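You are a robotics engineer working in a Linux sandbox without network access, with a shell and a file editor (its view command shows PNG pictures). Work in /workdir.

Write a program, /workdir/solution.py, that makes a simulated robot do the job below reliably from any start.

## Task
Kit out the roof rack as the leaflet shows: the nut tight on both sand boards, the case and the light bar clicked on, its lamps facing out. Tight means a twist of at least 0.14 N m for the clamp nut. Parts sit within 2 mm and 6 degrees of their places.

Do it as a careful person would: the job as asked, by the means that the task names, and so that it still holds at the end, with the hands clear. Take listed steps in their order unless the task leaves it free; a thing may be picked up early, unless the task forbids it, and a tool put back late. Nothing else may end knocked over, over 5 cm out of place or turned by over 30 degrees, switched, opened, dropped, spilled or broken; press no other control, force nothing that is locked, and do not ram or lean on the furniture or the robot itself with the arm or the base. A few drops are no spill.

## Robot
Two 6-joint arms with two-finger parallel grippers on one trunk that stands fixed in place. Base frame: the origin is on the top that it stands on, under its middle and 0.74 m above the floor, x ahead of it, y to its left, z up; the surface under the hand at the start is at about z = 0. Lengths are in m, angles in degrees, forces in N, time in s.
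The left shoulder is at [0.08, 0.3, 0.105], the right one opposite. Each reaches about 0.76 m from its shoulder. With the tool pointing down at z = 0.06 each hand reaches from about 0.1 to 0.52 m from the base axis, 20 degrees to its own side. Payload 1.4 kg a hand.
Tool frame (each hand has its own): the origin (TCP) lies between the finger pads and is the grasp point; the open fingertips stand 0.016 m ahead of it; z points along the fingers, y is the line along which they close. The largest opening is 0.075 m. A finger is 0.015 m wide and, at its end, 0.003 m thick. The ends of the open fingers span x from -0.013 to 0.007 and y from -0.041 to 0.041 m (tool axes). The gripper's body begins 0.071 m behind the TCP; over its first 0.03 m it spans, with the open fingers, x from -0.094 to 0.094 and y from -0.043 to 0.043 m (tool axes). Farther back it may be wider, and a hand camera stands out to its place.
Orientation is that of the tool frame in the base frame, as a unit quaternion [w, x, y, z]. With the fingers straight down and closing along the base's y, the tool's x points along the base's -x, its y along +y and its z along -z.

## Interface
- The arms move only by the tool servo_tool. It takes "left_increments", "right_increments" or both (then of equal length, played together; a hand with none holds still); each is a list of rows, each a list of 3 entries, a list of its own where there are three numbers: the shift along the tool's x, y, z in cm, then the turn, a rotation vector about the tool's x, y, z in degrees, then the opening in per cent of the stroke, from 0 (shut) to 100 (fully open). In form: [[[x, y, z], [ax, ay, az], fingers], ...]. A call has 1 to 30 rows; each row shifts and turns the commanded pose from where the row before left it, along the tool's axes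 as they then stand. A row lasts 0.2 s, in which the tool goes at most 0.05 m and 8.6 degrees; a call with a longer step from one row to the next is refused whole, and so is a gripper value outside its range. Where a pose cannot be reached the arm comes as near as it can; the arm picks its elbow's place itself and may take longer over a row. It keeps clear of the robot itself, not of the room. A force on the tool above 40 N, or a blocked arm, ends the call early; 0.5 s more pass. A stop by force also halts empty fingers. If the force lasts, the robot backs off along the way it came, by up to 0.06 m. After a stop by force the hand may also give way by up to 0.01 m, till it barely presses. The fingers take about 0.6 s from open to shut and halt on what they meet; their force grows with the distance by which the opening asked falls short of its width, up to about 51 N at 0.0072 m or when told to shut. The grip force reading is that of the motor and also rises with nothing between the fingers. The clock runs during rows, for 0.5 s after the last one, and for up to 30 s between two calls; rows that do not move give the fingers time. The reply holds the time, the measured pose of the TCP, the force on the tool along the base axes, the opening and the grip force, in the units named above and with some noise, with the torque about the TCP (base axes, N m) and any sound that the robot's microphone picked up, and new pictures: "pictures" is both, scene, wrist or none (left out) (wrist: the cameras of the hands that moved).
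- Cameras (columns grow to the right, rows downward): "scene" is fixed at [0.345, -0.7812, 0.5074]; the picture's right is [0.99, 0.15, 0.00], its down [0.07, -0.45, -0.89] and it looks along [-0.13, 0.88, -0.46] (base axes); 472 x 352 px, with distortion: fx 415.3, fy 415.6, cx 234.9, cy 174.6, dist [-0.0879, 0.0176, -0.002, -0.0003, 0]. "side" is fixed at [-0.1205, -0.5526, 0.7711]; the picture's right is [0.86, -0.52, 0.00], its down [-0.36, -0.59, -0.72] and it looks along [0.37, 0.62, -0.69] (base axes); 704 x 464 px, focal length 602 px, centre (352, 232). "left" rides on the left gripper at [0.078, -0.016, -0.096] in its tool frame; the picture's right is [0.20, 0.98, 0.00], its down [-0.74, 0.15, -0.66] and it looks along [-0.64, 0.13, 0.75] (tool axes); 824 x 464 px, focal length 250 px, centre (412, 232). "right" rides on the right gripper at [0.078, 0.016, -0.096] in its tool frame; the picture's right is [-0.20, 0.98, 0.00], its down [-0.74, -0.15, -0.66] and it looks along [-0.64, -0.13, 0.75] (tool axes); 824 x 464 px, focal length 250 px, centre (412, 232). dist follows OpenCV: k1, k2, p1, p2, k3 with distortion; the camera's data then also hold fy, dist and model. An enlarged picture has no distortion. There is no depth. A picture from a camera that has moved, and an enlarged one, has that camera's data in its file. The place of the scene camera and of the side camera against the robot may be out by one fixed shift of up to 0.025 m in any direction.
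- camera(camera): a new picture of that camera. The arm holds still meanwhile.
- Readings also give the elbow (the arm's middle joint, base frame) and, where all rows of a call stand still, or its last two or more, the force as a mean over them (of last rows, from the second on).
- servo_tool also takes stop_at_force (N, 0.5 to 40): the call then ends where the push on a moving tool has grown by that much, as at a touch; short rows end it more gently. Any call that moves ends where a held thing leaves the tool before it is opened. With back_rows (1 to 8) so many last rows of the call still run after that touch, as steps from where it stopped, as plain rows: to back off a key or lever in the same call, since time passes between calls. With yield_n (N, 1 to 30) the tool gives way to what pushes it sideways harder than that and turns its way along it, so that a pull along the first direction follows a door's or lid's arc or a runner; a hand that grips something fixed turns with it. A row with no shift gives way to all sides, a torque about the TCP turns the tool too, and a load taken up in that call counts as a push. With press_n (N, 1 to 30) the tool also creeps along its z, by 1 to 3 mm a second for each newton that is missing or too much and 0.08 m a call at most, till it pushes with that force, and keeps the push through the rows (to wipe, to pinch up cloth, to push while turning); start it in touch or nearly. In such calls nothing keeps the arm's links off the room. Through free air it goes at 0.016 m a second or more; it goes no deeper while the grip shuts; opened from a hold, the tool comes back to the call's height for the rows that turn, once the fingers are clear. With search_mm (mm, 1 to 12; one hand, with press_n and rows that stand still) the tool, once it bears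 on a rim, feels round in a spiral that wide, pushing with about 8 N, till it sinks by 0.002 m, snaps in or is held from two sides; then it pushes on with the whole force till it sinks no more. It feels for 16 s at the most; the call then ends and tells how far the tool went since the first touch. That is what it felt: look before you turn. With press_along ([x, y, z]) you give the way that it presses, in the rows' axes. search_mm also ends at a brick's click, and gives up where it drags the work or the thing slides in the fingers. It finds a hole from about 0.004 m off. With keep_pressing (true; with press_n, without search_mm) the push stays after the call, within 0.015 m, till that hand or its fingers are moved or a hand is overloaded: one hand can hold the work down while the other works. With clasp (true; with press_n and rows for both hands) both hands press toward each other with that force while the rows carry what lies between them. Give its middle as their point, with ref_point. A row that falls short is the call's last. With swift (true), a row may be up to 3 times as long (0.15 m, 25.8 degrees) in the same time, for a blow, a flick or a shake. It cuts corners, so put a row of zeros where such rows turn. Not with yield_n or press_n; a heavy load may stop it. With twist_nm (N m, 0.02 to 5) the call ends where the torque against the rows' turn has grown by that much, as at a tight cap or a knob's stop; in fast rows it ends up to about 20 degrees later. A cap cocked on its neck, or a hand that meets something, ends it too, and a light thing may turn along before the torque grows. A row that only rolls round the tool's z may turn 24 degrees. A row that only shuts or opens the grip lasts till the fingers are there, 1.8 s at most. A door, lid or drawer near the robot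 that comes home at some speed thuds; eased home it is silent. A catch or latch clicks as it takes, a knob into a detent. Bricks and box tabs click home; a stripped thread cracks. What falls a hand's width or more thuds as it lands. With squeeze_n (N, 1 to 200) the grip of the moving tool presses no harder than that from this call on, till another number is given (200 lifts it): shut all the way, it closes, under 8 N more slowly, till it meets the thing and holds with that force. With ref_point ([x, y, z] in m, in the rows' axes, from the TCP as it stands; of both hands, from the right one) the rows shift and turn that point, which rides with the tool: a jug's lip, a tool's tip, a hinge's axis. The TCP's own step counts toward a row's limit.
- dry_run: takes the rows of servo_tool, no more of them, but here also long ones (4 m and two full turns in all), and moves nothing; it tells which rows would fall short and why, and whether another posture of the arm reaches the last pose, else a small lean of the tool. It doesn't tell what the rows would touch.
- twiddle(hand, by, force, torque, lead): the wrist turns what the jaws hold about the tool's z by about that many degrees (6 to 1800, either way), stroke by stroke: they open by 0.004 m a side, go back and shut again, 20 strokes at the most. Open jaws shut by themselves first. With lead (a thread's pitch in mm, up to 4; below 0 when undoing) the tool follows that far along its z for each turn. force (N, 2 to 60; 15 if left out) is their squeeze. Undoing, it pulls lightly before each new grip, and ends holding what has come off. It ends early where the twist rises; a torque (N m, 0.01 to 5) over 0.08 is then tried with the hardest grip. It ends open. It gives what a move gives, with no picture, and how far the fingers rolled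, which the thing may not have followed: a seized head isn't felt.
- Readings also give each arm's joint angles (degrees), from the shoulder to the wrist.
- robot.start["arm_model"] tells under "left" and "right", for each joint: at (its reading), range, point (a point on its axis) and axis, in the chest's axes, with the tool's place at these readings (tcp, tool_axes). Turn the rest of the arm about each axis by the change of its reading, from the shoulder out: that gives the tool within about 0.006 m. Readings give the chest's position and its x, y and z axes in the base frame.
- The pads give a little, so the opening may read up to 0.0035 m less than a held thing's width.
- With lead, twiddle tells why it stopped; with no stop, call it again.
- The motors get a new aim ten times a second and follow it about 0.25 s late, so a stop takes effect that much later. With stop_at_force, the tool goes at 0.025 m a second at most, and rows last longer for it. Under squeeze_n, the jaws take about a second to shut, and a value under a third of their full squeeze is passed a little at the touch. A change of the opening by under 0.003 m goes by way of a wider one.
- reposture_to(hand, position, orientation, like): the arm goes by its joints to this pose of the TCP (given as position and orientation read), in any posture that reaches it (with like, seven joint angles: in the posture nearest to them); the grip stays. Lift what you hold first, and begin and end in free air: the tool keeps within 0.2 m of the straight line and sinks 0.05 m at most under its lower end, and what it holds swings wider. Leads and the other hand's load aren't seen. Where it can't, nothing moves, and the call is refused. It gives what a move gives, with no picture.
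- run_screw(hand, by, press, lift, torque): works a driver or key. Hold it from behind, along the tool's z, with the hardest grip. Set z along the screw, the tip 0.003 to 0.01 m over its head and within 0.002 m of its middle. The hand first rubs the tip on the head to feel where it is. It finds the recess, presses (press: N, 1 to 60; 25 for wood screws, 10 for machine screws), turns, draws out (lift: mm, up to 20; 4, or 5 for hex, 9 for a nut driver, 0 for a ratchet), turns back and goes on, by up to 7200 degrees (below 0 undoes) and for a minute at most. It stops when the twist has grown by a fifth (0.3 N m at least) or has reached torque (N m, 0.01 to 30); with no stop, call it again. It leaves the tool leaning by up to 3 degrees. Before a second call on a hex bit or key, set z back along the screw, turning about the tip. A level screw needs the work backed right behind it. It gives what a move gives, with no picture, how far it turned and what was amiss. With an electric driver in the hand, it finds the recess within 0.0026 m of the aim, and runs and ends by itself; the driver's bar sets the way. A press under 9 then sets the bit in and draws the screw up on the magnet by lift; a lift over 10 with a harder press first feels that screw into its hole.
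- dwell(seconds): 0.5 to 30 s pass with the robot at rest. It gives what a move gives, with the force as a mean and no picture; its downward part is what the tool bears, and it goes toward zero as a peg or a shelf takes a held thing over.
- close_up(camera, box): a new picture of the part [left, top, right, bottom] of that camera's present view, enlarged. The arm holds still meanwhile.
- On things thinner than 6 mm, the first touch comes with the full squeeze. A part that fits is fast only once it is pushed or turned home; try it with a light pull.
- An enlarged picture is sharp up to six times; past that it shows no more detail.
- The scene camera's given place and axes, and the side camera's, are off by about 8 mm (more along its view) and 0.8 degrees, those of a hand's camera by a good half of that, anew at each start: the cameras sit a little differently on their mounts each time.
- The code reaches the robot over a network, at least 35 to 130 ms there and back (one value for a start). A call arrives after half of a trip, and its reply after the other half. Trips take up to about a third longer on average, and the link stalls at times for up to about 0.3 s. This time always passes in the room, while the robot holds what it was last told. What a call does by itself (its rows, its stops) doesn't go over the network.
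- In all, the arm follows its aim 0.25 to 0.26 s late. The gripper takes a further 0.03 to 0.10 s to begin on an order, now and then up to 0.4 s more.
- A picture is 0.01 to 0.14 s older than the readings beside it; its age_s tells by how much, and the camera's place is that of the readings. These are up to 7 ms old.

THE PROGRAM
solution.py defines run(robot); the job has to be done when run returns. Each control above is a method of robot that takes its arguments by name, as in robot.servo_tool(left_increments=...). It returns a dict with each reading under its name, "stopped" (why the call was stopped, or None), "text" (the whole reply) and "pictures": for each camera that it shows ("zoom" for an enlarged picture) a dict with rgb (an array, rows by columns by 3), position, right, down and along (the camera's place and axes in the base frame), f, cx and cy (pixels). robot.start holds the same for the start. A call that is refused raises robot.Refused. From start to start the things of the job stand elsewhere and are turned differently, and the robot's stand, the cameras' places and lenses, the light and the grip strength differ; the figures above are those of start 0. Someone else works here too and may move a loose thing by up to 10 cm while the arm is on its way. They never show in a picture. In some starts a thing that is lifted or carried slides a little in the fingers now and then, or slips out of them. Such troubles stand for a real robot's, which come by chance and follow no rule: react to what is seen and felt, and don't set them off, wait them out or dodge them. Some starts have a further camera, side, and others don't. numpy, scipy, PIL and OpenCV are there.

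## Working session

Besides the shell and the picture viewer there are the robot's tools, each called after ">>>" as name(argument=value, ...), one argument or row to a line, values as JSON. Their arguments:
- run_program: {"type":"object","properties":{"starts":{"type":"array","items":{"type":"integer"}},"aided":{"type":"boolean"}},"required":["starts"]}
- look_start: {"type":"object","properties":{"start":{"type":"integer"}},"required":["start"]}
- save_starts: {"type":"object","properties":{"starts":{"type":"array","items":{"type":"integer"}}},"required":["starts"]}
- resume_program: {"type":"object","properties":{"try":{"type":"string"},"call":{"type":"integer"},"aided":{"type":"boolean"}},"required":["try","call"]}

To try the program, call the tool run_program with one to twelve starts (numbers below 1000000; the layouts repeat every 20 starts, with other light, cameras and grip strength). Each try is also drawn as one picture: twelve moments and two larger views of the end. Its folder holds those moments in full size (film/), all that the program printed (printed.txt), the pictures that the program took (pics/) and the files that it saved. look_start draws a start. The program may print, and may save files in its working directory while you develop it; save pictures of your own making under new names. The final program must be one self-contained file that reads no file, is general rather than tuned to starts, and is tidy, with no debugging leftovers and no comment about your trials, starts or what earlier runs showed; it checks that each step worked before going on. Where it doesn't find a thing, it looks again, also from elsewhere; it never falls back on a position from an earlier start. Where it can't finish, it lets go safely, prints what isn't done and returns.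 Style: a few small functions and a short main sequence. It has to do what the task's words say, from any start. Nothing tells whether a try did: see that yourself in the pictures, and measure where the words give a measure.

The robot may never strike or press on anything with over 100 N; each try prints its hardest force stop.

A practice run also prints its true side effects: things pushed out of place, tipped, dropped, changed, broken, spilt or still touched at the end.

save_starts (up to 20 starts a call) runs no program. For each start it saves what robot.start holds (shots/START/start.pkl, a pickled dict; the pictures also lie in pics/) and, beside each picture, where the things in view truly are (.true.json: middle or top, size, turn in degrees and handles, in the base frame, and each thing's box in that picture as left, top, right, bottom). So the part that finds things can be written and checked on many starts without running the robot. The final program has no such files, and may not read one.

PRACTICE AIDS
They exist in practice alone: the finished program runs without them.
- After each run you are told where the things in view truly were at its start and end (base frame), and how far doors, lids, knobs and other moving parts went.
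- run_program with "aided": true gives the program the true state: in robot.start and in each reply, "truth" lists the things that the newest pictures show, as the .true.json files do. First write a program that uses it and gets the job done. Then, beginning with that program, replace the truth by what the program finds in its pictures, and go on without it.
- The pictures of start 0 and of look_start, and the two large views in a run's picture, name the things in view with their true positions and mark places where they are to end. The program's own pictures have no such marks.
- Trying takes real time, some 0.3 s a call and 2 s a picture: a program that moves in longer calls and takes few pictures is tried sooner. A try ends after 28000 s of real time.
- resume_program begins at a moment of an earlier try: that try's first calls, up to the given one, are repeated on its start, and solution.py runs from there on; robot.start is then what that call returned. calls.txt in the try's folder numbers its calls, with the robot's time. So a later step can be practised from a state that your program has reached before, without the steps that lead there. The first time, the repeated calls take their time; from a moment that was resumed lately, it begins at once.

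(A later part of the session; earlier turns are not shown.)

```bash
cd /workdir && sed -n 560,1080p solution.py
```

```text
    """A part of the kit. In its own frame it stands on z = 0 with its length along x.

    place: its pose on the rack; turns: the yaws at which it looks the same; entry: how far above its place it
    meets its mount; grips: the ways to hold it, with the height of the fingertips and their place along it;
    squeeze: the force to hold it with; thread: how far above its place it rests before it is screwed down.
    It rests in one of its stands or on one of its sides; let go in an upended pose, it tips onto its foot."""

    def __init__(self, name, shape, tones, place, turns, entry, grips, squeeze=30, clicks=False, thread=0):
        self.name, self.shape, self.tones, self.place, self.turns = name, shape, tones, upright(*place), turns
        self.entry, self.grips, self.squeeze, self.clicks, self.thread = entry, grips, squeeze, clicks, thread
        self.size, self.over = np.ptp(shape.bounds, axis=0), shape.bounds[1, 2] - grips[0].height + 7
        self.stands, self.upended = [np.eye(4)], []
        self.sides = [shape.lying((turn, 0, 0)) for turn in (90, -90) if self.size[2] > .9 * self.size[1]]
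        self.pose, self.last, self.done, self.fallen, self.threaded = None, np.eye(4), False, False, False
        self.mistaken, self.used, self.drags, self.looks, self.searches, self.misses = [], [], [], 0, 0, 0

    @property
    def places(self):
        return [self.place @ upright(0, 0, 0, turn) for turn in self.turns]

    @property
    def rests(self):
        """The ways in which it may lie: once it may have fallen, also on its sides."""
        return self.stands + self.sides if self.fallen else self.stands

    @property
    def leans(self):
        """The angles at which the hand may lean against its z."""
        return 0, 12, 22, 30, 34, 38, 43, 46, *((60, 75, 90, 105, 120) if tilt_of(self.pose) > 30 else ())

    @property
    def on_side(self):
        return 30 < tilt_of(self.pose) < 150

    def flipped(self, at):
        """The pose that fills the same space with top and foot swapped."""
        return at @ pose((0, 0, self.shape.bounds[:, 2].sum()), (0, 180, 0))

    def summit(self, along=0):
        """A pose on top of it as it lies, at a place along its length."""
        skin = apply(self.pose, self.shape.skin[np.abs(self.shape.skin[:, 0] - along) < 24])
        return upright(*skin.mean(0)[:2], skin[:, 2].max())

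    def outline(self, at):
        """The shape that is sought in a picture when it lies at a pose."""
        return self.shape

    def doubts(self):
        """Its pose, and those that look like it from afar."""
        turns = (0,) if len(self.turns) > 1 else SIDES if self.size[0] > 25 else range(0, 360, 15)
        return [self.pose @ upright(0, 0, 0, turn) for turn in turns]

    def hints(self, plan, shown, new):
        """Where it may be in a picture from above: at blobs of its tones or, if it fell, at what is new on the table."""
        length, width, height = self.size
        return [at for levels in [plan @ tone for tone in self.tones] + [new] * self.fallen
                for at, extent in blobs(levels, shown, int(width + height + 12), 3)
                if .4 * length < extent < 1.3 * length + 2 * height]

    def confirmed(self, view, at, room):
        """The pose of a fitting outline, if it holds the part; room tells how bare the table has been there."""
        return at


class Board(Part):
    """A sand board: it lies on a rest at first, and its studded face belongs on top."""

    STUDS = np.vstack([circle(3.2, 5.7, x, y, 8) for x in np.linspace(-50, 50, 14) for y in (-12, -6.5, 6.5, 12)])

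    def __init__(self, name, z):
        shallow = [Grip(SIDES, 31.7, 1.5, x, -abs(x) / 10, roll) for x in (0, -19, 19, -45, 45) for roll in (0, 180)]
        super().__init__(name, board_shape(), [RED], (0, 0, z, 90), SIDES, 57 - z, [Grip(SIDES, 31.7, -3, 0, 10), *shallow])
        self.stands, self.sides = [upright(0, 0, 14), np.eye(4)], [self.shape.lying((90, 0, 0))]
        self.upended = [pose((-56, 0, 0), (0, -65, 0)) @ upright(56, 0, 0, turn) for turn in SIDES]

    def hints(self, plan, shown, new):
        orange = shown * np.sign(plan @ np.float32(ORANGE) - .45)
        return [*super().hints(plan, shown, new), *(strips(orange, 112, 32, 3) if self.fallen else ())]

    def confirmed(self, view, at, room):
        if not self.fallen:
            return at
        at = at if apply(inv(at), view.camera[:3, 3])[2] > 0 else self.flipped(at)
        if view.median(ORANGE, apply(at, self.STUDS)) > .42:
            return at if view.relief(apply(at, self.STUDS)) > .14 else self.flipped(at)
        return None


class Nut(Part):
    """The clamp nut: a grey ring. Its faces look alike, so it is taken to lie the way up that it last did."""

    KNURL = np.vstack([circle(19.5, z, n=60) for z in (4, 6, 8)])

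    def __init__(self):
        grips = [Grip(ANY_WAY, 19.5, 3), Grip(ANY_WAY, 19.5, 2, roll=180)]
        super().__init__("clamp nut", nut_shape(), [], (0, 0, 46, 0), ANY_WAY, 11, grips, thread=5.5)
        self.sides, self.upended = [self.shape.lying((90, 0, 0))], [self.shape.lying((40, 0, 0))]

    def doubts(self):
        middle, ways = apply(self.pose, (0, 0, 6)), [(0, 0), *product([90], range(0, 180, 15))] * self.fallen
        return [self.pose, *(upright(*middle, yaw) @ pose(turn=(tilt, 0, 0)) @ upright(0, 0, -6) for tilt, yaw in ways)]

    def hints(self, plan, shown, new):
        return [*super().hints(plan, shown, new), *rounds(plan, shown, (9.5, 4.3), 6 if self.fallen else 4)]

    def confirmed(self, view, at, room):
        flat, eye = abs(at[2, 2]) > .7, apply(inv(at), view.camera[:3, 3])
        if at[2, 3] > 20 or not self.fallen:
            likely = flat
        elif flat or view.f < 500:
            likely = room > 9
        else:
            likely = view.relief(apply(at, self.KNURL[self.KNURL[:, :2] @ unit(eye[:2]) > 6])) > .14
        if likely and view.median(YELLOW, apply(at, circle(14, 12 * (at[2, 2] > 0)))) < .9:
            return at if at[:3, 2] @ self.last[:3, 2] > 0 else self.flipped(at)
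        return None


class Bar(Part):
    """The light bar: a black box with lamps in front. Lying on them, only its stripe tells its top from its foot."""

    TOPPLED, STRIPE = toppled_bar_shape(), np.linspace((-55, 5, 21), (55, 5, 21), 20)

    def __init__(self):
        grips = [Grip(SIDES, 16, 9)]
        super().__init__("light bar", bar_shape(), [YELLOW, DARK], (42.1, 91.9, DECK, 0), (0,), 5, grips, clicks=True)

    def outline(self, at):
        return self.TOPPLED if tilt_of(at) > 20 else self.shape

    def doubts(self):
        return super().doubts() + [self.flipped(at) for at in super().doubts() if self.on_side]

    def confirmed(self, view, at, room):
        if at[2, 1] > -.5:
            return at
        at = at if apply(inv(at), view.camera[:3, 3])[2] > 10 else self.flipped(at)
        if room > 13:
            return at if view.median(YELLOW, apply(at, self.STRIPE)) > .6 else self.flipped(at)
        return None


def kit():
    """The parts in the leaflet's order."""
    can_grips = [Grip(SIDES, 16.6, 20), Grip(ENDS, 34.3, 20, merit=-1), Grip(ENDS, 34.3, 28, merit=-2)]
    return [
        Board("first sand board", 34), Board("second sand board", 40), Nut(), Bar(),
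        Part("cargo case", case_shape(), [YELLOW], (77.8, 25.2, DECK, 90), SIDES, 5, [Grip(SIDES, 45.8, 13)], 14, True),
        Part("cool box", cool_box_shape(), [BLUE, LIGHT], (78, -56, DECK, 90), SIDES, 10,
             [Grip(SIDES, 33, 16), Grip(ENDS, 45, 16, merit=-1)], 14),
        Part("green jerry can", can_shape(GREEN), [GREEN], (36, -114, DECK, 90), (0,), 10, can_grips, 20),
        Part("red jerry can", can_shape(RED), [RED], (-8, -114, DECK, 90), (0,), 10, can_grips, 20),
        Part("extinguisher", extinguisher_shape(), [RED], (*RING, DECK, -90), (0,), 12, [Grip(ANY_WAY, 14, 18)], 20)]


# -------------------------------------------------------------------- arms

DOWN = pose(turn=(0, 180, 0))
STROKE = 75
LEAST_BEND = 27  # A straighter elbow sets the arm swinging.
MOVING = [0, 1, 3, 4, 5, 6]
BACK_OFF = np.array([1.2, -1.3, -1.5, 2, .8, 1])
HAND_BALLS = np.array([(84, 21, -122, 18), (-40, 0, -108, 72), (-36, 0, -190, 71), (0, 48, -42, 18), (0, -48, -42, 18),
                       (-84, 51, -60, 20), (-84, -51, -60, 20), (-10, 30, -9, 12), (-10, -30, -9, 12)])
BODY_RODS = np.array([(0, 0, 90, -135, 0, 410, 19), (0, 0, 0, 0, 0, 56, 54), (60, -300, 0, 0, 0, 56, 68),
                      (60, 300, 0, 0, 0, 56, 84), (73, 315, 105, 0, 0, 264, 50)])
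Held = namedtuple("Held", "part pose width clicked")


class Trouble(Exception):
    """A step did not work."""


def raised(T, height):
    return pose((0, 0, height)) @ T


def backed(T, distance):
    return T @ pose((0, 0, -distance))


def gap(points, radii, rods):
    """The least distance between balls and rods; a rod is given by its start, its way and its radius."""
    reach, ways = points[:, None] - rods[:, :3], rods[:, 3:6]
    reach -= ways * np.clip(dot(reach, ways) / dot(ways, ways), 0, 1)[..., None]
    return (np.linalg.norm(reach, axis=2) - radii - rods[:, 6]).min()


def camera_pose(picture):
    return rigid(np.transpose([picture[axis] for axis in ("right", "down", "along")]), picture["position"])


class Arm:
    """One arm with its gripper and camera. Its poses are true ones: the readings with the joints' offsets."""

    def __init__(self, robot, side):
        self.robot, self.side, self.opening, self.held, self.barred = robot, side, STROKE, None, []
        model, chest = robot.start["arm_model"][side], robot.start["chest position"]
        self.zero, self.limits, points, axes = (np.array(model[k])[MOVING] for k in ("at", "range", "point", "axis"))
        self.points, self.axes, self.offsets = (points + chest) * 1000, unit(axes), np.zeros(6)
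        self.at_zero = rigid(np.transpose(model["tool_axes"]), np.add(model["tcp"], chest))
        self.limits[2, 0] = LEAST_BEND
        self.base, self.inward = self.points[0, :2], -np.sign(self.points[0, 1])
        self.take(robot.start)
        self.picture = robot.start["pictures"][side]
        given, here = inv(self.tool) @ camera_pose(self.picture), np.eye(4)
        seen = match(View(self.picture, given), fingers(STROKE), [here], (5, 4, 5, .4, .4, .4), here)
        self.mount = inv(seen.pose) @ given

    def take(self, reply):
        """Keeps a reply's readings."""
        read = {key[len(self.side) + 1:]: value for key, value in reply.items() if key.startswith(self.side)}
        tool = rigid(Rotation.from_quat(np.roll(read["orientation"], -1)).as_matrix(), read["position"])
        self.joints = self.converge(tool, np.array(read["joint angles"])[MOVING])[0]
        self.reply, self.width = reply, read["width"] * 1000
        return reply

    @property
    def tool(self):
        return self.pose_at(self.joints)

    def pose_at(self, joints):
        return self.forward(joints + self.offsets)[0]

    def forward(self, joints):
        """The tool's pose at these joint angles, how it moves with each of them, and where the joints are."""
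        T, points, axes = np.eye(4), np.zeros((6, 3)), np.zeros((6, 3))
        for i, (point, axis) in enumerate(zip(self.points, self.axes)):
            points[i], axes[i] = apply(T, point), T[:3, :3] @ axis
            turn = pose(turn=axis * (joints[i] - self.zero[i]))
            turn[:3, 3] = point - turn[:3, :3] @ point
            T = T @ turn
        T = T @ self.at_zero
        return T, np.c_[np.radians(np.cross(axes, T[:3, 3] - points)), axes].T, points

    def converge(self, T, joints):
        for _ in range(15):
            now, slopes, _ = self.forward(joints)
            error = np.r_[T[:3, 3] - now[:3, 3], twist(T @ inv(now))[3:]]
            if np.abs(error).max() < .01:
                return joints, True
            step = np.linalg.solve(slopes.T @ slopes + 1e-3 * np.eye(6), slopes.T @ error)
            joints = joints + step * min(1, 30 / np.abs(step).max())
        return joints, False

    def bearing(self, T):
        return np.degrees(np.arctan2(*(T[:2, 3] - self.base)[::-1]))

    def limbs(self, joints):
        """The middles of the hand's balls and of the joints, mirrored to the robot's right side."""
        (tool, _, points), mirror = self.forward(joints), (1, self.inward, 1)
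        return apply(tool, HAND_BALLS[:, :3] * mirror) * mirror, points * mirror

    def room(self, joints):
        """How far the hand and the forearm keep from the rest of the robot, and from poses that were barred."""
        hand, (_, shoulder, elbow, wrist, *_) = self.limbs(joints)
        return min(gap(hand, HAND_BALLS[:, 3:], np.vstack([BODY_RODS, np.r_[shoulder, elbow - shoulder, 44]])),
                   gap(np.linspace(elbow, wrist, 7), 33, BODY_RODS[:1]),
                   *(max(0, np.linalg.norm(hand - barred, axis=1).max() - 25) for barred in self.barred))

    def bar(self, joints):
        self.barred.append(self.limbs(joints)[0])

    def slack(self, joints):
        """How far the joints are from their limits, or from bringing the hand too near the robot."""
        return min(*joints - self.limits[:, 0], *self.limits[:, 1] - joints, self.room(joints) / 2 + 2)

    def solve(self, T, margin=3):
        """The joint readings for a pose of the tool; None if it is out of reach."""
        swing, roll = self.bearing(T), wrap(yaw_of(T @ DOWN) - self.bearing(T))
        if np.linalg.norm(backed(T, 250)[:2, 3] - self.base) > 540:
            return None
        joints, reached = self.converge(T, np.r_[swing * self.axes[0, 2], self.zero[1:5], roll * self.axes[5, 2]])
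        return joints - self.offsets if reached and self.slack(joints - self.offsets) > margin else None

    def polar(self, bearing, radius, z, roll=0, lean=0):
        """A pose of the tool about the arm's base; the bearing and the roll count inward."""
        swing = upright(*self.base, 0, bearing * self.inward)
        return swing @ pose((radius, 0, z), (0, -lean, 0)) @ upright(0, 0, 0, roll * self.inward) @ DOWN

    def path(self, stations, stride, start):
        """Joint angles in small steps from a start through the stations."""
        path = []
        for before, after in zip((start, *stations), stations):
            move = twist(inv(self.pose_at(before)) @ self.pose_at(after))
            size = max(np.abs(after - before).max(), np.linalg.norm(move[3:]), np.linalg.norm(move[:3]) / 5)
            path += list(np.linspace(before, after, 2 + int(size / stride))[1:])
        return path

    def increments(self, rows):
        return {self.side + "_increments": [[list(row[:3] / 10), list(row[3:]), 100 * self.opening / STROKE]
                                            for row in rows]}

    def servo(self, rows, **options):
        """Plays rows of shifts and turns, and tells why the arm was stopped, if it was."""
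        for i in range(0, len(rows), 30):
            reply = self.take(self.robot.servo_tool(**self.increments(rows[i:i + 30]), **options))
            if self.held and any(sound in reply["text"] for sound in ("snap", "click")):
                self.held = self.held._replace(clicked=True)
            if self.held and (self.width < self.held.width - 5 or "left the tool" in reply["text"]):
                part, self.held = self.held.part, None
                part.pose, part.fallen = upright(*self.tool[:2, 3], DECK), True
                raise Trouble(f"the {part.name} slipped out of the fingers")
            if "would meet" in reply["text"]:
                self.bar(self.joints)
                raise Trouble(f"the {self.side} arm would meet the robot")
            if reply["stopped"]:
                return reply["stopped"]
        return None

    def move(self, stations, stride=8, start=None):
        """Moves the command as from the start, by default the present joints, through the stations."""
        if any(joints is None for joints in stations):
            raise Trouble("a pose is out of reach")
        start, rows = self.joints if start is None else start, []
        for move in self.steps([start, *self.path(stations, stride, start)]):
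            pieces = 1 + int(max(np.linalg.norm(move[:3]) / 49, np.linalg.norm(move[3:]) / 8.5))
            rows += [move / pieces] * pieces
        if stopped := self.servo(rows):
            raise Trouble(f"the {self.side} arm was stopped: {stopped}")

    def steps(self, path):
        poses = [self.forward(joints)[0] for joints in path]
        return [twist(inv(before) @ after) for before, after in zip(poses, poses[1:])]

    def passes(self, stations):
        """Whether the arm can go through the stations without meeting the robot."""
        path = [self.joints, *self.path(stations, 8, self.joints)]
        rows = self.steps(path[:-1:1 + len(path) // 30] + path[-1:])
        return min(map(self.room, path)) > 35 or "would meet" not in self.robot.dry_run(**self.increments(rows))["text"]

    def line(self, T):
        """Stations along the straight way to a pose, as far as the arm reaches."""
        move = twist(inv(self.tool) @ T)
        shares = np.linspace(0, 1, 2 + int(np.linalg.norm(move[:3]) / 15))[1:]
        stations = (self.solve(self.tool @ pose(move[:3] * share, move[3:] * share), .3) for share in shares)
        return list(takewhile(lambda joints: joints is not None, stations)) or [None]

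    def withdraw(self, T):
        """Goes straight to a pose above, making up for what the joints' friction holds back."""
        for _ in range(2):
            if T[2, 3] - self.tool[2, 3] > 9:
                self.move(self.line(T), 3)

    def settle(self, T, tolerance):
        """Brings the tool over a pose, coming down the same way each time so that the joints' friction acts alike."""
        goal = self.solve(T, .3)
        if goal is None:
            raise Trouble("a pose is out of reach")
        back = np.clip(goal + BACK_OFF, *(self.limits + (.3, -.3)).T)
        for trust in (1, 1, .6, .5, .4, .4):
            self.move([back, back, goal], 1.5, goal + trust * (self.joints - goal))
            if np.linalg.norm((self.tool - T)[:3, 3] * (1, 1, .3)) < tolerance:
                break

    def grip(self, opening):
        self.opening = min(opening, STROKE)
        self.servo([np.zeros(6)] * 3)

    def squeeze(self, force):
        self.opening = 0
        self.servo([np.zeros(6)] * 8, squeeze_n=force)

    def press(self, force, rows, shift=(0, 0, 0)):
        """Presses down for so many rows, each with a shift along the table."""
        turn = self.tool[:3, :3]
        self.servo([np.r_[shift @ turn, 0, 0, 0]] * rows, press_n=force, press_along=list(-turn[2]))

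    def shoot(self, points=None):
        """A new picture with the arm at rest; with points, enlarged to the part of the view that holds them."""
        for seconds in (.5, .7, 1, 1.5, 2, 3):
            before = self.tool
            self.take(self.robot.dwell(seconds=seconds))
            if np.linalg.norm((self.tool - before)[:3, 3]) < .8:
                break
        return Shot(self, self.joints, round(self.width), self.photograph(points))

    def photograph(self, points):
        if points is None:
            return self.robot.camera(camera=self.side)["pictures"][self.side]
        whole = View(self.picture, self.tool @ self.mount)
        pixels = np.clip(whole.pixels(points), 0, whole.size)
        half = whole.size / 2 * np.clip(((np.ptp(pixels, axis=0) + 20) / whole.size).max(), .2, 1)
        middle = np.clip((pixels.min(0) + pixels.max(0)) / 2, half, whole.size - half)
        box = [int(edge) for edge in (*middle - half, *middle + half)]
        return self.robot.close_up(camera=self.side, box=box)["pictures"]["zoom"]


class Shot:
    """A picture with the state of the arm that took it."""

    def __init__(self, arm, joints, width, picture):
        self.arm, self.joints, self.width, self.picture = arm, joints, width, picture

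    @property
    def tool(self):
        return self.arm.pose_at(self.joints)

    def view(self, screens=(), lenient=False):
        return View(self.picture, self.tool @ self.arm.mount, [(fingers(self.width), self.tool), *screens], lenient)


# --------------------------------------------------------------- the scene

ARM_ERROR = np.array([.7, .7, .7, 2.5, 2.5, 2.5])


class Scene:
    """What is known of the table: the rack, the leaflets and the parts."""

    def __init__(self, arms):
        self.arms, self.parts = arms, kit()
        self.rack, self.leaflets, self.board_rest, self.sightings, self.room = None, [], [], [], 0

    def things(self, but=None):
        """The shapes that stand on the table, with their poses."""
        things = [(part.shape, part.pose) for part in self.parts if part.pose is not None]
        things += self.board_rest if any(part.fallen for part in self.parts) else self.rests_under_boards()
        things += [(LEAFLET, T) for T in self.leaflets] + [(TRUNK, np.eye(4))]
        things += [(RACK, self.rack)] if self.rack is not None else []
        return [thing for thing in things if thing[0] is not but]

    def rests_under_boards(self):
        return [(BOARD_REST, board.pose) for board in self.parts[:2]
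                if board.pose is not None and 4 < board.pose[2, 3] < 22 and tilt_of(board.pose) < 5]

    def arms_near(self, T):
        return sorted(self.arms, key=lambda arm: np.linalg.norm(T[:2, 3] - arm.base))

    def find_rack(self, shots):
        """Takes the darkest area of the deck's size for the rack, and fits it in each picture."""
        if self.rack is None:
            dark = 0
            for plan, shown in (shot.view(self.things()).from_above() for shot in shots):
                dark += shown * np.sign(np.percentile(plan.mean(2)[shown], 80) - .55 - plan.mean(2))
            deck = cv2.blur(np.clip(dark, -1, 1), (252 // CELL, 162 // CELL)) - (TABLE_GRID[..., 0] < 120)
            guess = upright(*TABLE_GRID.reshape(-1, 3)[deck.argmax(), :2] - (42, -20))
        else:
            guess = self.rack
        for shot in shots:
            guesses = [guess @ upright(0, 0, 0, yaw) for yaw in (0, -8, 8)]
            view, frame = shot.view(self.things(RACK)), upright(*shot.tool[:3, 3])
            fit = match(view, RACK_ROUGH, guesses, (9, 9, 6, 2.5, 2.5, 4), frame, 1500)
            if fit.share > .7 and fit.support > 200:
                self.sightings.append((shot.arm, shot.joints, inv(shot.tool) @ fit.pose))
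        if self.sightings:
            self.calibrate(guess)

    def calibrate(self, guess):
        """Fits the rack's place and the joints' offsets to all sightings of the rack."""
        def misfit(x):
            rack, offsets = upright(*x[:2], 0, x[2]), dict(zip(self.arms, x[3:].reshape(2, 6)))
            misses = [twist(inv(arm.forward(joints + offsets[arm])[0]) @ rack @ inv(seen)) / (1.5, 1.5, 1.5, .5, .5, .5)
                      for arm, joints, seen in self.sightings]
            return np.r_[np.ravel(misses), x[3:] / np.tile(ARM_ERROR, 2)]

        x = least_squares(misfit, np.r_[guess[:2, 3], yaw_of(guess), np.zeros(12)], loss="soft_l1", f_scale=2).x
        self.rack = upright(*x[:2], 0, x[2])
        for arm, offsets in zip(self.arms, x[3:].reshape(2, 6)):
            arm.offsets = offsets

    def find_leaflets(self, shots):
        """Fits leaning sheets along the back of the table."""
        guesses = [self.rack @ upright(215, y) for y in range(-150, 800, 90)]
        fits = [match(view, LEAFLET, guesses, (20, 35, 3, 1, 1, 4), tries=500)
                for view in (shot.view([(RACK, self.rack)]) for shot in shots)]
        for fit in sorted(fits, key=evidence, reverse=True):
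            if evidence(fit) > 20 and all(apart(fit.pose, other) > 380 for other in self.leaflets):
                self.leaflets.append(upright(*fit.pose[:2, 3], 0, yaw_of(fit.pose)))

    def ground(self, points):
        """The height of the deck or the table under the points."""
        return DECK * (np.abs(apply(inv(self.rack), points)[..., :2] - (42, -20)) < (84, 129)).all(-1)

    def spot(self, shots, parts):
        """Gives each of the parts the best of its fits in the pictures, and notes where the table is bare."""
        fits, grid = {part: [] for part in parts}, TABLE_GRID.copy()
        if any(part.fallen for part in parts):
            grid[..., 2] += self.ground(grid)
        for part in parts:
            part.last, part.pose = part.last if part.pose is None else part.pose, None
        for shot in shots:
            view = shot.view(self.things())
            plan, shown = view.from_above(grid)
            edges = cv2.morphologyEx(cv2.medianBlur(plan, 5), cv2.MORPH_GRADIENT, np.ones((3, 3))).max(2) > .2
            new = cv2.morphologyEx(np.uint8(edges & (self.room > 12)), cv2.MORPH_CLOSE, np.ones((11, 11)))
            self.room = np.maximum(self.room, CELL * cv2.distanceTransform(np.uint8(shown & ~edges), cv2.DIST_L2, 3))
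            for part in parts:
                guesses = product(part.hints(plan, shown, new), part.rests)
                fits[part] += [fit for at, rest in guesses if (fit := self.fit(part, view, at, rest))]
        for part in parts:
            for fit in sorted(fits[part], key=evidence, reverse=True):
                if self.vacant(part, fit.pose) and all(apart(fit.pose, T) > 20 for T in part.mistaken):
                    part.pose = fit.pose
                    break

    def fit(self, part, view, at, rest):
        """A part's fit near a hint as it rests in one way, if it is a fair one.

        A fallen part may lean on something, and its fit counts double where the table has been bare."""
        ground, length = self.ground(at[:3, 3]), part.size[0]
        yaws = range(0, 360 if tilt_of(rest) else 360 // len(part.turns), 180 if length > 100 else 45)
        guesses = [at @ upright(0, 0, ground * 1.1, yaw) @ rest for yaw in (yaws if length > 25 or tilt_of(rest) else [0])]
        spread, restarts = ((7, 7, 5, 10, 10, 14), 30) if ground or part.fallen else ((7, 7, 2, 1, 1, 14), 0)
        fit = match(view, part.outline(rest), guesses, spread, tries=300, restarts=restarts)
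        room = self.room_under(part, fit.pose)
        at = part.confirmed(view, fit.pose, room) if fit.share > .78 and fit.seen > .45 else None
        new = part.fallen and room > 13 and not ground
        return None if at is None else fit._replace(pose=at, support=fit.support * (2 if new else 1))

    def room_under(self, part, at):
        return np.median(self.bare(apply(at, part.shape.skin)))

    def bare(self, points):
        """How far each of the points has been seen to be from anything on the table."""
        cells = np.clip((points - TABLE_GRID[0, 0])[:, :2] // CELL, 0, np.subtract(self.room.shape, 1))
        return self.room[tuple(cells.astype(int).T)]

    def bare_spots(self, part, rest, near):
        """Poses on the rack's table at which a part has room to rest and to come down on its foot, the nearest first."""
        areas = cv2.connectedComponents(np.uint8(self.room > 12))[1]
```

```bash
cd /workdir && sed -n 1080,1400p solution.py
```

```text
        areas = cv2.connectedComponents(np.uint8(self.room > 12))[1]
        table = np.isin(areas, areas[np.linalg.norm(TABLE_GRID - apply(self.rack, (42, -20, 0)), axis=2) < 220])
        cells = TABLE_GRID[::18, ::18][(table & (self.room > 25))[::18, ::18]]
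        spots = [upright(x, y, 0, yaw) for x, y, _ in cells for yaw in range(0, 360, 60)
                 if 150 < x < 480 and abs(y) < 560 and all(np.hypot(*arm.base - (x, y)) > 190 for arm in self.arms)]
        things = self.things(part.shape) + self.board_rest
        for spot in sorted(spots, key=lambda spot: apart(spot, near)):
            skin = apply(spot, np.vstack([part.shape.skin, apply(rest, part.shape.skin)]))
            if self.bare(skin).min() > 12 and all(shape.distance(apply(inv(T), skin)) > 15 for shape, T in things):
                yield spot @ rest

    def vacant(self, part, at):
        """Whether nothing is at a pose that could be taken for the part: another part, or a piece of the rack."""
        ends = apply(at, part.shape.bounds.mean(0) + np.outer((-1, 0, 1), (max(part.size[0] / 2 - 16, 0), 0, 0)))
        others = [other for other in self.parts if other is not part and other.pose is not None]
        gaps = [max(other.shape.distance(apply(inv(other.pose), [end])) for end in ends) - (.5 if other.done else 10)
                for other in others]
        return (ends[1, 2] > self.ground(ends[1]) - 8 and min(gaps, default=1) > 0
                and (part.tones or apart(at, self.rack @ upright(*RING)) > 20))


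# ---------------------------------------------------------------- planning

CARRY, TIP = 135, 15.7
PARK = -50, 280, 200, 0, 15
GAPS = 22, 18, 14, 10
Plan = namedtuple("Plan", "score arm grasp width goal")
GIVES = sorted(product(range(-24, 25, 6), range(0, 13, 2)), key=lambda give: abs(give[0] + 1) + 2 * give[1])


def clearance(things, tool, opening, held=None):
    """How near the hand and its load come to the things."""
    points = [fingers(round(opening)).skin, WRIST.skin] + ([apply(held.pose, held.part.shape.skin)] if held else [])
    points = apply(tool, np.vstack(points))
    table = (points[:, 2] + 5 - np.linalg.norm(points - tool[:3, 3], axis=1) / 10).min()
    return min([table, *(shape.distance(apply(inv(T), points)) for shape, T in things)])


def widest(things, tool, width):
    """The opening of the fingers round a part of this width, as wide as the things near by allow."""
    openings = [min(width + extra, STROKE) for extra in GAPS]
    return next((opening for opening in openings if clearance(things, tool, opening) > 3), openings[-1])


def ascent(arm, T):
    """Stations from a pose up to the carrying height, leaning and drawing in or out where the arm must."""
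    stations, given, radial = [], np.zeros(2), upright(*T[:3, 3], arm.bearing(T))
    foot = apply(T @ arm.held.pose, arm.held.part.shape.skin)[:, 2].min() if arm.held else CARRY
    for rise in np.arange(0, max(CARRY - T[2, 3], CARRY - 50 - foot, 0) + 15, 20):
        for shift, lean in given + GIVES:
            joints = arm.solve(radial @ pose((shift, 0, rise), (0, -lean, 0)) @ inv(radial) @ T, .3)
            if joints is not None and (arm.room(joints) > 10 or not rise):
                stations.append(joints)
                given = np.array([shift, lean])
                break
    return stations


def travel(scene, arm, T):
    """Takes the tool up, over everything and down to a pose, with the other arm out of the way."""
    for other in scene.arms:
        if other is not arm and apart(other.tool, other.polar(*PARK)) > 40:
            cross(scene, other, other.polar(*PARK))
    cross(scene, arm, T)


def cross(scene, arm, T):
    up, down, things = ascent(arm, arm.tool) or [arm.joints], ascent(arm, T)[::-1], scene.things()
    if not down:
        raise Trouble("a pose is out of reach")
    ends = [(arm.bearing(E) * arm.inward, wrap(yaw_of(E @ DOWN) - arm.bearing(E)) * arm.inward) for E in (arm.tool, T)]
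    detours = [[]] + [[arm.solve(arm.polar(bearing, radius, z, np.clip(roll, -105, 105), 12)) for bearing, roll in ends]
                      for radius, z in ((300, 170), (240, 190), (170, 190))]
    routes = [[up[-1], *detour, down[0]] for detour in detours if all(joints is not None for joints in detour)]
    margins = [min(22, *(min(clearance(things, arm.pose_at(joints), arm.width, arm.held), arm.room(joints) + 10)
                         for joints in arm.path(route[1:], 10, route[0]))) for route in routes]
    for _, route in sorted(zip(margins, routes), key=lambda pair: -pair[0]):
        if arm.passes(stations := up[1:] + route[1:] + down[1:]):
            return arm.move(stations)
    arm.bar(down[-1])
    raise Trouble(f"the {arm.side} arm has no free way")


def aims(arm, target, rolls):
    """Poses of the tool at a target: the upright ones first, and of those the ones with the earliest roll."""
    bearing, radius = arm.bearing(target) * arm.inward, np.linalg.norm(target[:2, 3] - arm.base)
    return [arm.polar(bearing, radius, target[2, 3], roll, lean) for lean in (0, 15, -15, 30, -30, 45) for roll in rolls]


def outlook(scene, arm, target, distance, rolls):
    """A pose of the tool that points at a target from a distance; if it can, the camera looks past the robot."""
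    for margin, aim in product((20, -np.inf), aims(arm, target, rolls)):
        T = backed(aim, distance)
        if (TRUNK.distance(np.linspace((T @ arm.mount)[:3, 3], target[:3, 3], 12)) > margin
                and arm.solve(T, 5) is not None and clearance(scene.things(), T, STROKE) > 15):
            return T
    return None


def ways_to_hold(arms, part):
    """The grips on a part at each lean of the hand; those that were used before score less."""
    leans = sorted({side * lean for side in (1, -1) for lean in part.leans})
    for yaws, width, height, along, merit, roll in part.grips:
        rolled = np.degrees(np.arctan2(*part.pose[2, 1::-1])) if len(yaws) > 2 and tilt_of(part.pose) > 7 else 0
        base = inv(part.shape.lying((roll, 0, 0))) if roll else np.eye(4)
        for arm, yaw, lean in product(arms, yaws, leans):
            level, depth = height + 5 + 4 * abs(np.sin(np.radians(lean))), 5
            if part.on_side and abs(lean) > 40:
                level, depth = min(level, part.size[2] - 4), 4 if abs(lean) == 90 or part.thread else 1.5
            grasp = backed(base @ upright(along, 0, level, yaw + rolled) @ pose(turn=(0, lean, 0)) @ DOWN, TIP - depth)
            used = sum(plan.arm is arm and off(plan.grasp, grasp).max() < 4 for plan in part.used)
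            yield Plan(merit - 3 * used, arm, grasp, width, None)


def aloft(plans, at):
    """The plans whose hand comes from above and keeps off the table, with the part at a pose."""
    return [plan for plan in plans if tilt_of((T := at @ plan.grasp) @ DOWN) < 72 and clearance([], T, plan.width + 9) > 1]


def rated(scene, part, plans, at, setting):
    """The plans whose hand can take a part from a pose or set it there; the best keep far from things and limits."""
    things, kept = scene.things(part.shape), []
    for plan in aloft(plans, at):
        T = at @ plan.grasp
        if clearance(things, T, plan.width) < -.5:
            continue
        ends = T, raised(T, 32) if setting else backed(T, part.over)
        stations = list(takewhile(lambda joints: joints is not None, map(plan.arm.solve, ends)))
        if len(stations) == 2 and (clear := min(clearance(things, end, plan.width + 9) for end in ends)) > 1:
            clear = clear if setting else max(0, clearance(things, T, min(plan.width + GAPS[0], STROKE)))
            low_view = max(0, T[2, 3] + 60 - (T @ plan.arm.mount)[2, 3]) / (4 if setting else 10)
            wrist = apply(T, WRIST.skin)
            crowded = np.max(65 - wrist[(scene.bare(wrist) < 9) & (scene.ground(wrist) == 0), 2], initial=0)
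            strain = tilt_of(T @ DOWN) / 12 + (stations[0][5] / 100) ** 2 + low_view + crowded / 3
            score = min(clear, 7) + min(18, *map(plan.arm.slack, stations)) / 3 - strain
            kept.append(plan._replace(score=plan.score + score, goal=at if setting else plan.goal))
    return kept


def best_of(plans):
    return max(plans, key=lambda plan: plan.score, default=Plan(-np.inf, *[None] * 4))


def settled(part):
    """A part's pose, levelled and not below the table."""
    at = levelled(part.pose)
    return raised(at, max(0, -apply(at, part.shape.skin)[:, 2].min()))


def stops(scene, part, at, ways, goals):
    """How a part may be put down on its way: as it then rests, as it ends, the grips that lead on, and at what cost."""
    onward = [plan for goal in goals[:2] for plan in rated(scene, part, ways, goal, True)]
    onward = sorted(onward, key=lambda plan: -plan.score)[:80]
    yield np.eye(4), np.eye(4), onward, 6
    if tilt_of(at) > 30:
        yield from ((rest, np.eye(4), onward, 8) for rest in part.upended)
        righting = [way for rest in [np.eye(4), *part.upended] for way in aloft(ways, rest)]
        for side in part.sides if tilt_of(at) > 150 else ():
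            yield part.shape.lying(twist(side)[3:] * 1.15), side, righting, 8
        yield *[part.shape.lying(twist(at)[3:])] * 2, righting, 20


def plan_move(scene, part, goals):
    """The best way to take a part to one of the goals, or else to a bare spot from which it can be taken there.

    A toppled part is first stood up, or tipped over, on a bare spot; failing that, it is laid where that can be done."""
    ways, at = list(ways_to_hold(scene.arms, part)), settled(part)
    picks = rated(scene, part, ways, at, False)
    best = best_of(plan for goal in goals if tilt_of(at) < 30 for plan in rated(scene, part, picks, goal, True))
    for rest, end, onward, cost in stops(scene, part, at, ways, goals) if picks and best.score < 12 else ():
        fitting, onward = aloft(picks, rest), aloft(onward, end)
        for tried, spot in enumerate(islice(scene.bare_spots(part, rest, at), 300 if fitting and onward else 0)):
            if best.score > 22 - cost - tried / 10:
                break
            first = best_of(rated(scene, part, fitting, spot, True))
            if first.score - cost > best.score:
                second = best_of(rated(scene, part, onward, spot @ inv(rest) @ end, False))
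                best = best_of([best, first._replace(score=min(first.score, second.score) - cost)])
    return best


def free_shifts(things, part):
    """The shifts along which a part can slide without coming up against anything."""
    def gaps(shift):
        skin = apply(part.pose, part.shape.skin) + shift
        return np.concatenate([shape.distances(apply(inv(T), skin)) for shape, T in things])

    least = np.minimum(gaps(0), 4) - 1.5
    for way in apply(upright(0, 0, 0, yaw_of(part.pose)), circle(2, 0, n=12)):
        steps = takewhile(lambda shift: (gaps(shift) > least).all(), np.outer(range(5, 81, 5), unit(way)))
        yield from islice(steps, 5, None, 5)


def touches(scene, part, shift):
    """The arms, with the poses of their shut fingers on top of a part, that can slide it by a shift.

    Towards its foot they draw it by the very edge, which rolls it upright."""
    things, ends = scene.things(part.shape), np.outer((0, .5, 1, 0), shift) + np.outer((0, 0, 0, 25), (0, 0, 1))
    inset = (3, 4.5, 1.5)[len(part.drags) % 3]
    edge = part.pose[:3, 2] * (inset - part.size[2] / 2) * (unit(shift) @ part.pose[:3, 2] < -.9)
    for along, arm in product(np.multiply((0, .3, -.3), part.size[0]), scene.arms_near(part.pose)):
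        lengthwise = wrap(yaw_of(part.pose) - arm.bearing(part.pose), 180) * arm.inward
        for aim in aims(arm, pose(edge) @ part.summit(along), [lengthwise] if edge.any() else (0, 45, -45, 90, -90)):
            tools = [pose(end) @ backed(aim, TIP) for end in ends]
            if all(clearance(things, T, 0) > 2 and arm.solve(T) is not None for T in tools):
                yield arm, tools[0]


def plan_drag(scene, part):
    """The way to slide a part under the fingertips to where it is best picked up, or onto its foot; each time another."""
    ways, plans = list(ways_to_hold(scene.arms, part)), []
    for shift in free_shifts(scene.things(part.shape), part):
        for arm, touch in islice(touches(scene, part, shift), 1):
            picks = [plan.score for plan in rated(scene, part, ways[::2], pose(shift) @ settled(part), False)]
            repeats = sum(unit(shift) @ unit(earlier) > .8 for earlier in part.drags)
            topward = unit(shift) @ part.pose[:3, 2]
            cost = np.linalg.norm(shift) / 25 + (3 * repeats - 12 if topward < -.9 else 6 * repeats - 3 * topward)
            plans.append(Plan(max(picks, default=-20) + min(len(picks), 60) / 10 - cost, arm, touch, 0, shift))
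    return best_of(plans)


# ----------------------------------------------------------------- looking

SURVEY = ((-15, 250, 75), (15, 280, 75), (45, 250, 75), (75, 200, 75), (45, 250, 0), (45, 250, -100),
          (15, 280, -75), (-15, 250, 0), (-15, 280, -75), (-35, 220, -110))
SWINGS = 0, 7, -7, 14, -3
GRASPED, SLIDING = (4, .7, 4, 1.5, 8, 1.5), (4, .03, 4, .1, 8, .1)


def sweep(scene, swing):
    """Pictures of the whole table from both hands."""
    shots = []
    for arm in scene.arms:
        for bearing, radius, roll in SURVEY:
            travel(scene, arm, arm.polar(bearing + swing, radius, 205, roll, 15))
            shots.append(arm.shoot())
    return shots


def rack_views(scene):
    """Pictures of the rack from near by."""
    shots = []
    for arm, roll in product(scene.arms, (-70, 0, 70)):
        T = outlook(scene, arm, scene.rack @ upright(30, -20, DECK), 130, (roll, roll / 2))
        if T is not None:
            travel(scene, arm, T)
            shots.append(arm.shoot())
    return shots


def survey(scene):
    """Finds the rack, the leaflets and the parts, and learns the joints' offsets from the rack."""
    shots = []
    for swing in SWINGS[:3]:
        shots += sweep(scene, swing)
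        scene.find_rack(shots)
        if scene.rack is not None:
            break
    else:
        raise Trouble("the rack was not found")
    scene.find_leaflets(shots)
    nearer = rack_views(scene)
    scene.find_rack(nearer)
    scene.leaflets = []
    scene.find_leaflets(shots)
    scene.spot(shots + nearer, scene.parts)
    scene.board_rest = scene.rests_under_boards()


def around(shape, T, margin):
    return apply(T, list(product(*(shape.bounds + [[-margin], [margin]]).T)))


def measure(scene, arm, part, spread, guesses=None, tilt=1.5):
    """Fits a part, near its pose or any of the guesses, in an enlarged picture; returns the view if the part is there.

    Failing that, it allows for glare and for a part that leans on something."""
    shot = arm.shoot(around(part.shape, part.pose, 2 * spread + 3))
    guesses, tilt = guesses or [part.pose], max(tilt, 1.5 * spread * part.fallen)
    for lenient, tilt, least in ((spread < 4, tilt, .78), (True, tilt, .72), (True, 12, .66)):
        view = shot.view(scene.things(part.shape), lenient)
        spreads = spread, spread, min(spread, 4), tilt, tilt, 1.5 * spread
        fit = match(view, part.outline(part.pose), guesses, spreads, restarts=60)
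        if fit.share > least and fit.seen > .3:
            part.pose = fit.pose
            return view
    return None


def approach(scene, part):
    """Takes an open hand to where it sees a part from near by and from aslant, each time from another side."""
    side, part.looks = (0, 70, -70)[part.looks % 3], part.looks + 1
    for arm in scene.arms_near(part.pose):
        aslant = (yaw_of(part.pose) + 45 - arm.bearing(part.pose)) * arm.inward
        rolls = sorted(range(-105, 106, 15), key=lambda roll: abs(wrap(roll - aslant, 90)) + abs(roll - side) / 8)
        if (T := outlook(scene, arm, part.summit(), 90 if part.fallen else 65, rolls)) is not None:
            travel(scene, arm, T)
            if part.fallen:
                arm.grip(STROKE)
            return arm
    return None


def inspect(scene, part):
    """Follows a part to where it lies now and measures it; returns the arm that sees it."""
    for _ in range(2):
        if not (arm := approach(scene, part)):
            return None
        expected = part.pose
        scene.spot([arm.shoot()], [part])
        part.pose = levelled(expected if part.pose is None else part.pose)
        if apart(part.pose, expected) < 40:
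            break
    view = measure(scene, arm, part, 4, part.doubts())
    at = part.confirmed(view, part.pose, scene.room_under(part, part.pose)) if view and part.fallen else part.pose
    if view is None or at is None:
        return None
    part.pose = scene.rack @ inv(look_at_rack(scene, arm, at)) @ at if scene.ground(at[:3, 3]) else at
    return arm if scene.vacant(part, part.pose) else None
```

```bash
cd /workdir && sed -n 1400,1641p solution.py
```

```text
def find(scene, part):
    """Makes sure where a part is, searching the table if need be; returns the arm that sees it."""
    while part.pose is None or not (arm := inspect(scene, part) or inspect(scene, part)):
        if part.searches == len(SWINGS):
            raise Trouble(f"the {part.name} was not found")
        part.mistaken = [*part.mistaken, part.pose] if part.searches and part.pose is not None else []
        part.searches += 1
        part.fallen |= part.searches > 1
        shots = sweep(scene, SWINGS[-part.searches]) + rack_views(scene)
        scene.spot(shots, [other for other in scene.parts if other is part or other.pose is None])
    part.mistaken = []
    return arm


def look_at_load(scene, arm, spread=SLIDING):
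    """Measures how the held part sits in the fingers, where it may have slid; tells whether it is seen."""
    shape = arm.held.part.outline(arm.tool @ arm.held.pose)
    view = arm.shoot(around(shape, arm.tool @ arm.held.pose, 6)).view(scene.things(), lenient=True)
    fit = match(view, shape, [arm.tool @ arm.held.pose], spread, arm.tool, restarts=120)
    if fit.share > .65:
        arm.held = arm.held._replace(pose=inv(arm.tool) @ fit.pose)
    return fit.share > .65


def look_at_rack(scene, arm, near):
    """Where the rack stands, as this hand sees it from here round a pose."""
    load = [(arm.held.part.shape, arm.tool @ arm.held.pose)] if arm.held else []
    for size in (170, 400):
        view = arm.shoot(near[:3, 3] + rect(size, size, 0)).view(scene.things(RACK) + load)
        fit = match(view, RACK, [scene.rack], (4, 4, 3, 1.2, 1.2, 1.5), upright(*near[:3, 3]), restarts=30)
        if fit.share > .72:
            return fit.pose
    raise Trouble("the rack is not seen")


def look_at_place(scene, arm, place):
    return look_at_rack(scene, arm, scene.rack @ place) @ place


def look_at_both(scene, arm, place):
    if not look_at_load(scene, arm):
        raise Trouble(f"the {arm.held.part.name} is not seen in the fingers")
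    return look_at_place(scene, arm, place)


# ---------------------------------------------------------------- handling

STROKE_ROLL = 108
LAG = 15  # A hand that rubs trails its command by about this much.


def home_in(scene, arm, part, grasp):
    """Takes the hand by sight to a pose in a part's frame; tells whether the part is seen."""
    travel(scene, arm, backed(levelled(part.pose) @ grasp, 8))
    for spread in (6, 2, 2):
        if not measure(scene, arm, part, spread):
            return False
        if (off(arm.tool, levelled(part.pose) @ grasp) < (1.5, 3, 2)).all():
            break
        arm.settle(levelled(part.pose) @ grasp, 1.2)
    return True


def pick(scene, part, plan):
    arm, before = plan.arm, backed(plan.grasp, part.over)
    arm.opening = opening = widest(scene.things(part.shape), levelled(part.pose) @ plan.grasp, plan.width)
    part.used, part.misses = [*part.used, plan], part.misses + 1
    if not home_in(scene, arm, part, before):
        raise Trouble(f"the {part.name} is no longer there")
    aim = levelled(part.pose) @ before
    arm.move(arm.line(backed(aim, -part.over)), 2, arm.solve(backed(aim, (inv(arm.tool) @ aim)[2, 3]), 0))
    arm.squeeze(part.squeeze)
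    if abs(arm.width - plan.width) > 4.5:
        arm.grip(opening)
        arm.withdraw(backed(arm.tool, part.over + 8))
        raise Trouble(f"the fingers missed the {part.name}")
    lifted = raised if scene.ground(part.pose[:3, 3]) else backed
    arm.held, part.pose, part.threaded = Held(part, inv(plan.grasp), arm.width, False), None, False
    arm.move(arm.line(lifted(arm.tool, part.over + 8)), 3)
    look_at_load(scene, arm, GRASPED)
    part.misses = 0


def drag(scene, part):
    """Slides a part that the fingers cannot take to where they can."""
    _, arm, touch, _, shift = plan_drag(scene, part)
    if arm is None:
        raise Trouble(f"the {part.name} is out of reach")
    part.drags, part.misses, part.fallen, arm.opening = [*part.drags, shift], 0, True, 0
    home_in(scene, arm, part, inv(levelled(part.pose)) @ raised(touch, 10))
    arm.press(4, 10)
    arm.press(4, 30, (shift + LAG * unit(shift)) / 30)
    part.pose = pose(shift) @ part.pose
    arm.withdraw(raised(arm.tool, 30))


def let_go(scene, arm):
    """Eases the push, opens the fingers as far as there is room, and draws them up along their faces."""
    arm.press(1, 4)
    held, arm.held = arm.held, None
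    held.part.pose = arm.tool @ held.pose
    arm.grip(widest(scene.things(held.part.shape), arm.tool, arm.width))
    arm.withdraw(arm.tool @ pose(unit(arm.tool[2, :3] * (1, 0, 1)) * (held.part.over + 12)))


def set_aside(scene, arm, goal):
    travel(scene, arm, raised(goal @ inv(arm.held.pose), 25))
    look_at_load(scene, arm)
    arm.settle(raised(goal @ inv(arm.held.pose), 7), 2)
    arm.press(3, 10)
    let_go(scene, arm)


def align(scene, arm, place):
    """Brings the held part just above the mount of a place."""
    for _ in range(4):
        above = look_at_both(scene, arm, place) @ upright(0, 0, arm.held.part.entry + 4)
        before = off(arm.tool @ arm.held.pose, above)
        if (before > (.9, 3, 1.5)).any():
            arm.settle(above @ inv(arm.held.pose), .8)
        if (before < (3, 6, 3)).all() and (off(arm.tool @ arm.held.pose, above) < (1, 4, 1.5)).all():
            break


def seat(scene, arm, place):
    """Lowers the held part onto its mount; where it misses, lifts it and aims against the miss."""
    part, aim = arm.held.part, place
    travel(scene, arm, raised(scene.rack @ place @ inv(arm.held.pose), part.entry + 14))
    for _ in range(6):
        align(scene, arm, aim)
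        for force in (5, 10, 16) if part.clicks else (5, 9):
            arm.press(force, 12)
            x, y, z = (inv(look_at_both(scene, arm, place)) @ arm.tool @ arm.held.pose)[:3, 3]
            tips_below = -apply(inv(arm.held.pose), fingers(round(arm.width)).skin)[:, 2].min()
            if z - part.thread < max(3.5, tips_below + 2.5) and (arm.held.clicked or not part.clicks):
                return
            if np.hypot(x, y) > 1.6:
                break
        aim = aim @ upright(*np.clip((-x / 2, -y / 2), -1, 1))
        arm.press(1, 4)
        arm.withdraw(raised(arm.tool, part.entry + 16 - z))
    raise Trouble(f"the {part.name} does not go onto its mount")


def tighten(scene, arm, nut):
    """Runs the nut down in strokes of the wrist, until it stays at the foot of the stud and resists or slips.

    A nut that drops to the foot and spins there is upside down."""
    firm = low = 0
    hand = upright(0, 0, nut.grips[0].height + TIP, arm.bearing(nut.pose) + STROKE_ROLL - yaw_of(nut.pose)) @ DOWN
    arm.opening = 55
    travel(scene, arm, raised(nut.pose @ hand, 22))
    foot = look_at_place(scene, arm, nut.place)[2, 3]
    for _ in range(30):
        if not measure(scene, arm, nut, 2):
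            raise Trouble("the clamp nut is not on its stud")
        nut.pose = upright(*nut.pose[:3, 3], yaw_of(nut.pose))
        nut.threaded |= nut.pose[2, 3] > foot + 3 or not nut.fallen
        arm.settle(nut.pose @ hand, 1.5)
        arm.squeeze(48)
        stopped = arm.servo([np.r_[0, 0, 0, 0, 0, 2 * STROKE_ROLL / 15]] * 15, press_n=3, twist_nm=.35)
        low = low + 1 if nut.pose[2, 3] < foot + 1.5 else 0
        firm = firm + 1 if low and (stopped or arm.reply[arm.side + "_torque"][2] > .22) else 0
        arm.grip(55)
        arm.withdraw(raised(arm.tool, 26))
        if firm == 3 or low == 8 and nut.threaded:
            print("The clamp nut is down and", "withstands a twist of 0.2 N m." if firm else "slips in the full grip.")
            return
        if low > 3 and not (firm or nut.threaded):
            nut.pose = nut.flipped(nut.pose)
            raise Trouble("the clamp nut is upside down")
        arm.move([arm.solve(raised(nut.pose @ hand, 26))])
    raise Trouble("the clamp nut does not get tight")


def sits(scene, arm, part, place):
    """Whether a part is seen in its place on the rack."""
    before, part.pose = part.pose, (goal := look_at_place(scene, arm, place))
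    there = measure(scene, arm, part, 2, tilt=5) and (off(part.pose, goal) < (3, 3.2, 5.5)).all()
    part.pose = before
    return there


def mount(scene, part):
    """Takes a part to its place, or to a bare spot from which it can be taken there."""
    arm = find(scene, part)
    place = min(part.places, key=lambda place: off(part.pose, scene.rack @ place).sum())
    near = (off(part.pose, scene.rack @ place) < (5, part.thread + 3, 20)).all()
    if not near or part.clicks or not (part.thread or sits(scene, arm, part, place)):
        plan = plan_move(scene, part, [scene.rack @ place for place in part.places])
        if plan.arm is None or part.misses > 2 - part.fallen:
            return drag(scene, part)
        pick(scene, part, plan)
        if not scene.ground(plan.goal[:3, 3]):
            return set_aside(scene, plan.arm, plan.goal)
        arm, place = plan.arm, inv(scene.rack) @ plan.goal
        seat(scene, arm, place)
        let_go(scene, arm)
    if part.thread:
        tighten(scene, arm := scene.arms_near(part.pose)[0], part)
    if not (part.clicks or sits(scene, arm, part, place)):
        part.fallen = True
        raise Trouble(f"the {part.name} does not sit in its place")
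    part.pose, part.done = scene.rack @ place, True


def put_down(scene, arm):
    """Frees a hand: its load goes to a bare spot near by, or else down where it is."""
    part, way = arm.held.part, Plan(0, arm, inv(arm.held.pose), arm.held.width, None)
    spots = (spot for rest in part.rests for spot in scene.bare_spots(part, rest, arm.tool))
    plan = best_of(islice((plan for spot in spots for plan in rated(scene, part, [way], spot, True)), 10))
    if not (plan.arm and attempt(set_aside, scene, arm, plan.goal)) and arm.held:
        arm.press(3, 30)
        let_go(scene, arm)


def attempt(step, scene, *arguments):
    try:
        step(scene, *arguments)
        return True
    except (Trouble, scene.arms[0].robot.Refused) as trouble:
        print(trouble)
        return False


def run(robot):
    scene = Scene([Arm(robot, "right"), Arm(robot, "left")])
    if any(attempt(survey, scene) for _ in range(2)):
        for part in scene.parts:
            for _ in range(16):
                if not part.done:
                    attempt(mount, scene, part)
                for arm in scene.arms:
                    if arm.held:
                        attempt(put_down, scene, arm)
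            if not part.done:
                break
    for arm in scene.arms:
        attempt(cross, scene, arm, arm.polar(*PARK))
    undone = [part.name for part in scene.parts if not part.done]
    print("Not done: " + ", ".join(undone) if undone else "The rack is kitted out.")
```

```bash
cd /workdir && cp solution.py old/solution_041.py && cp -r src old/src_041
```

```text
(no output)
```

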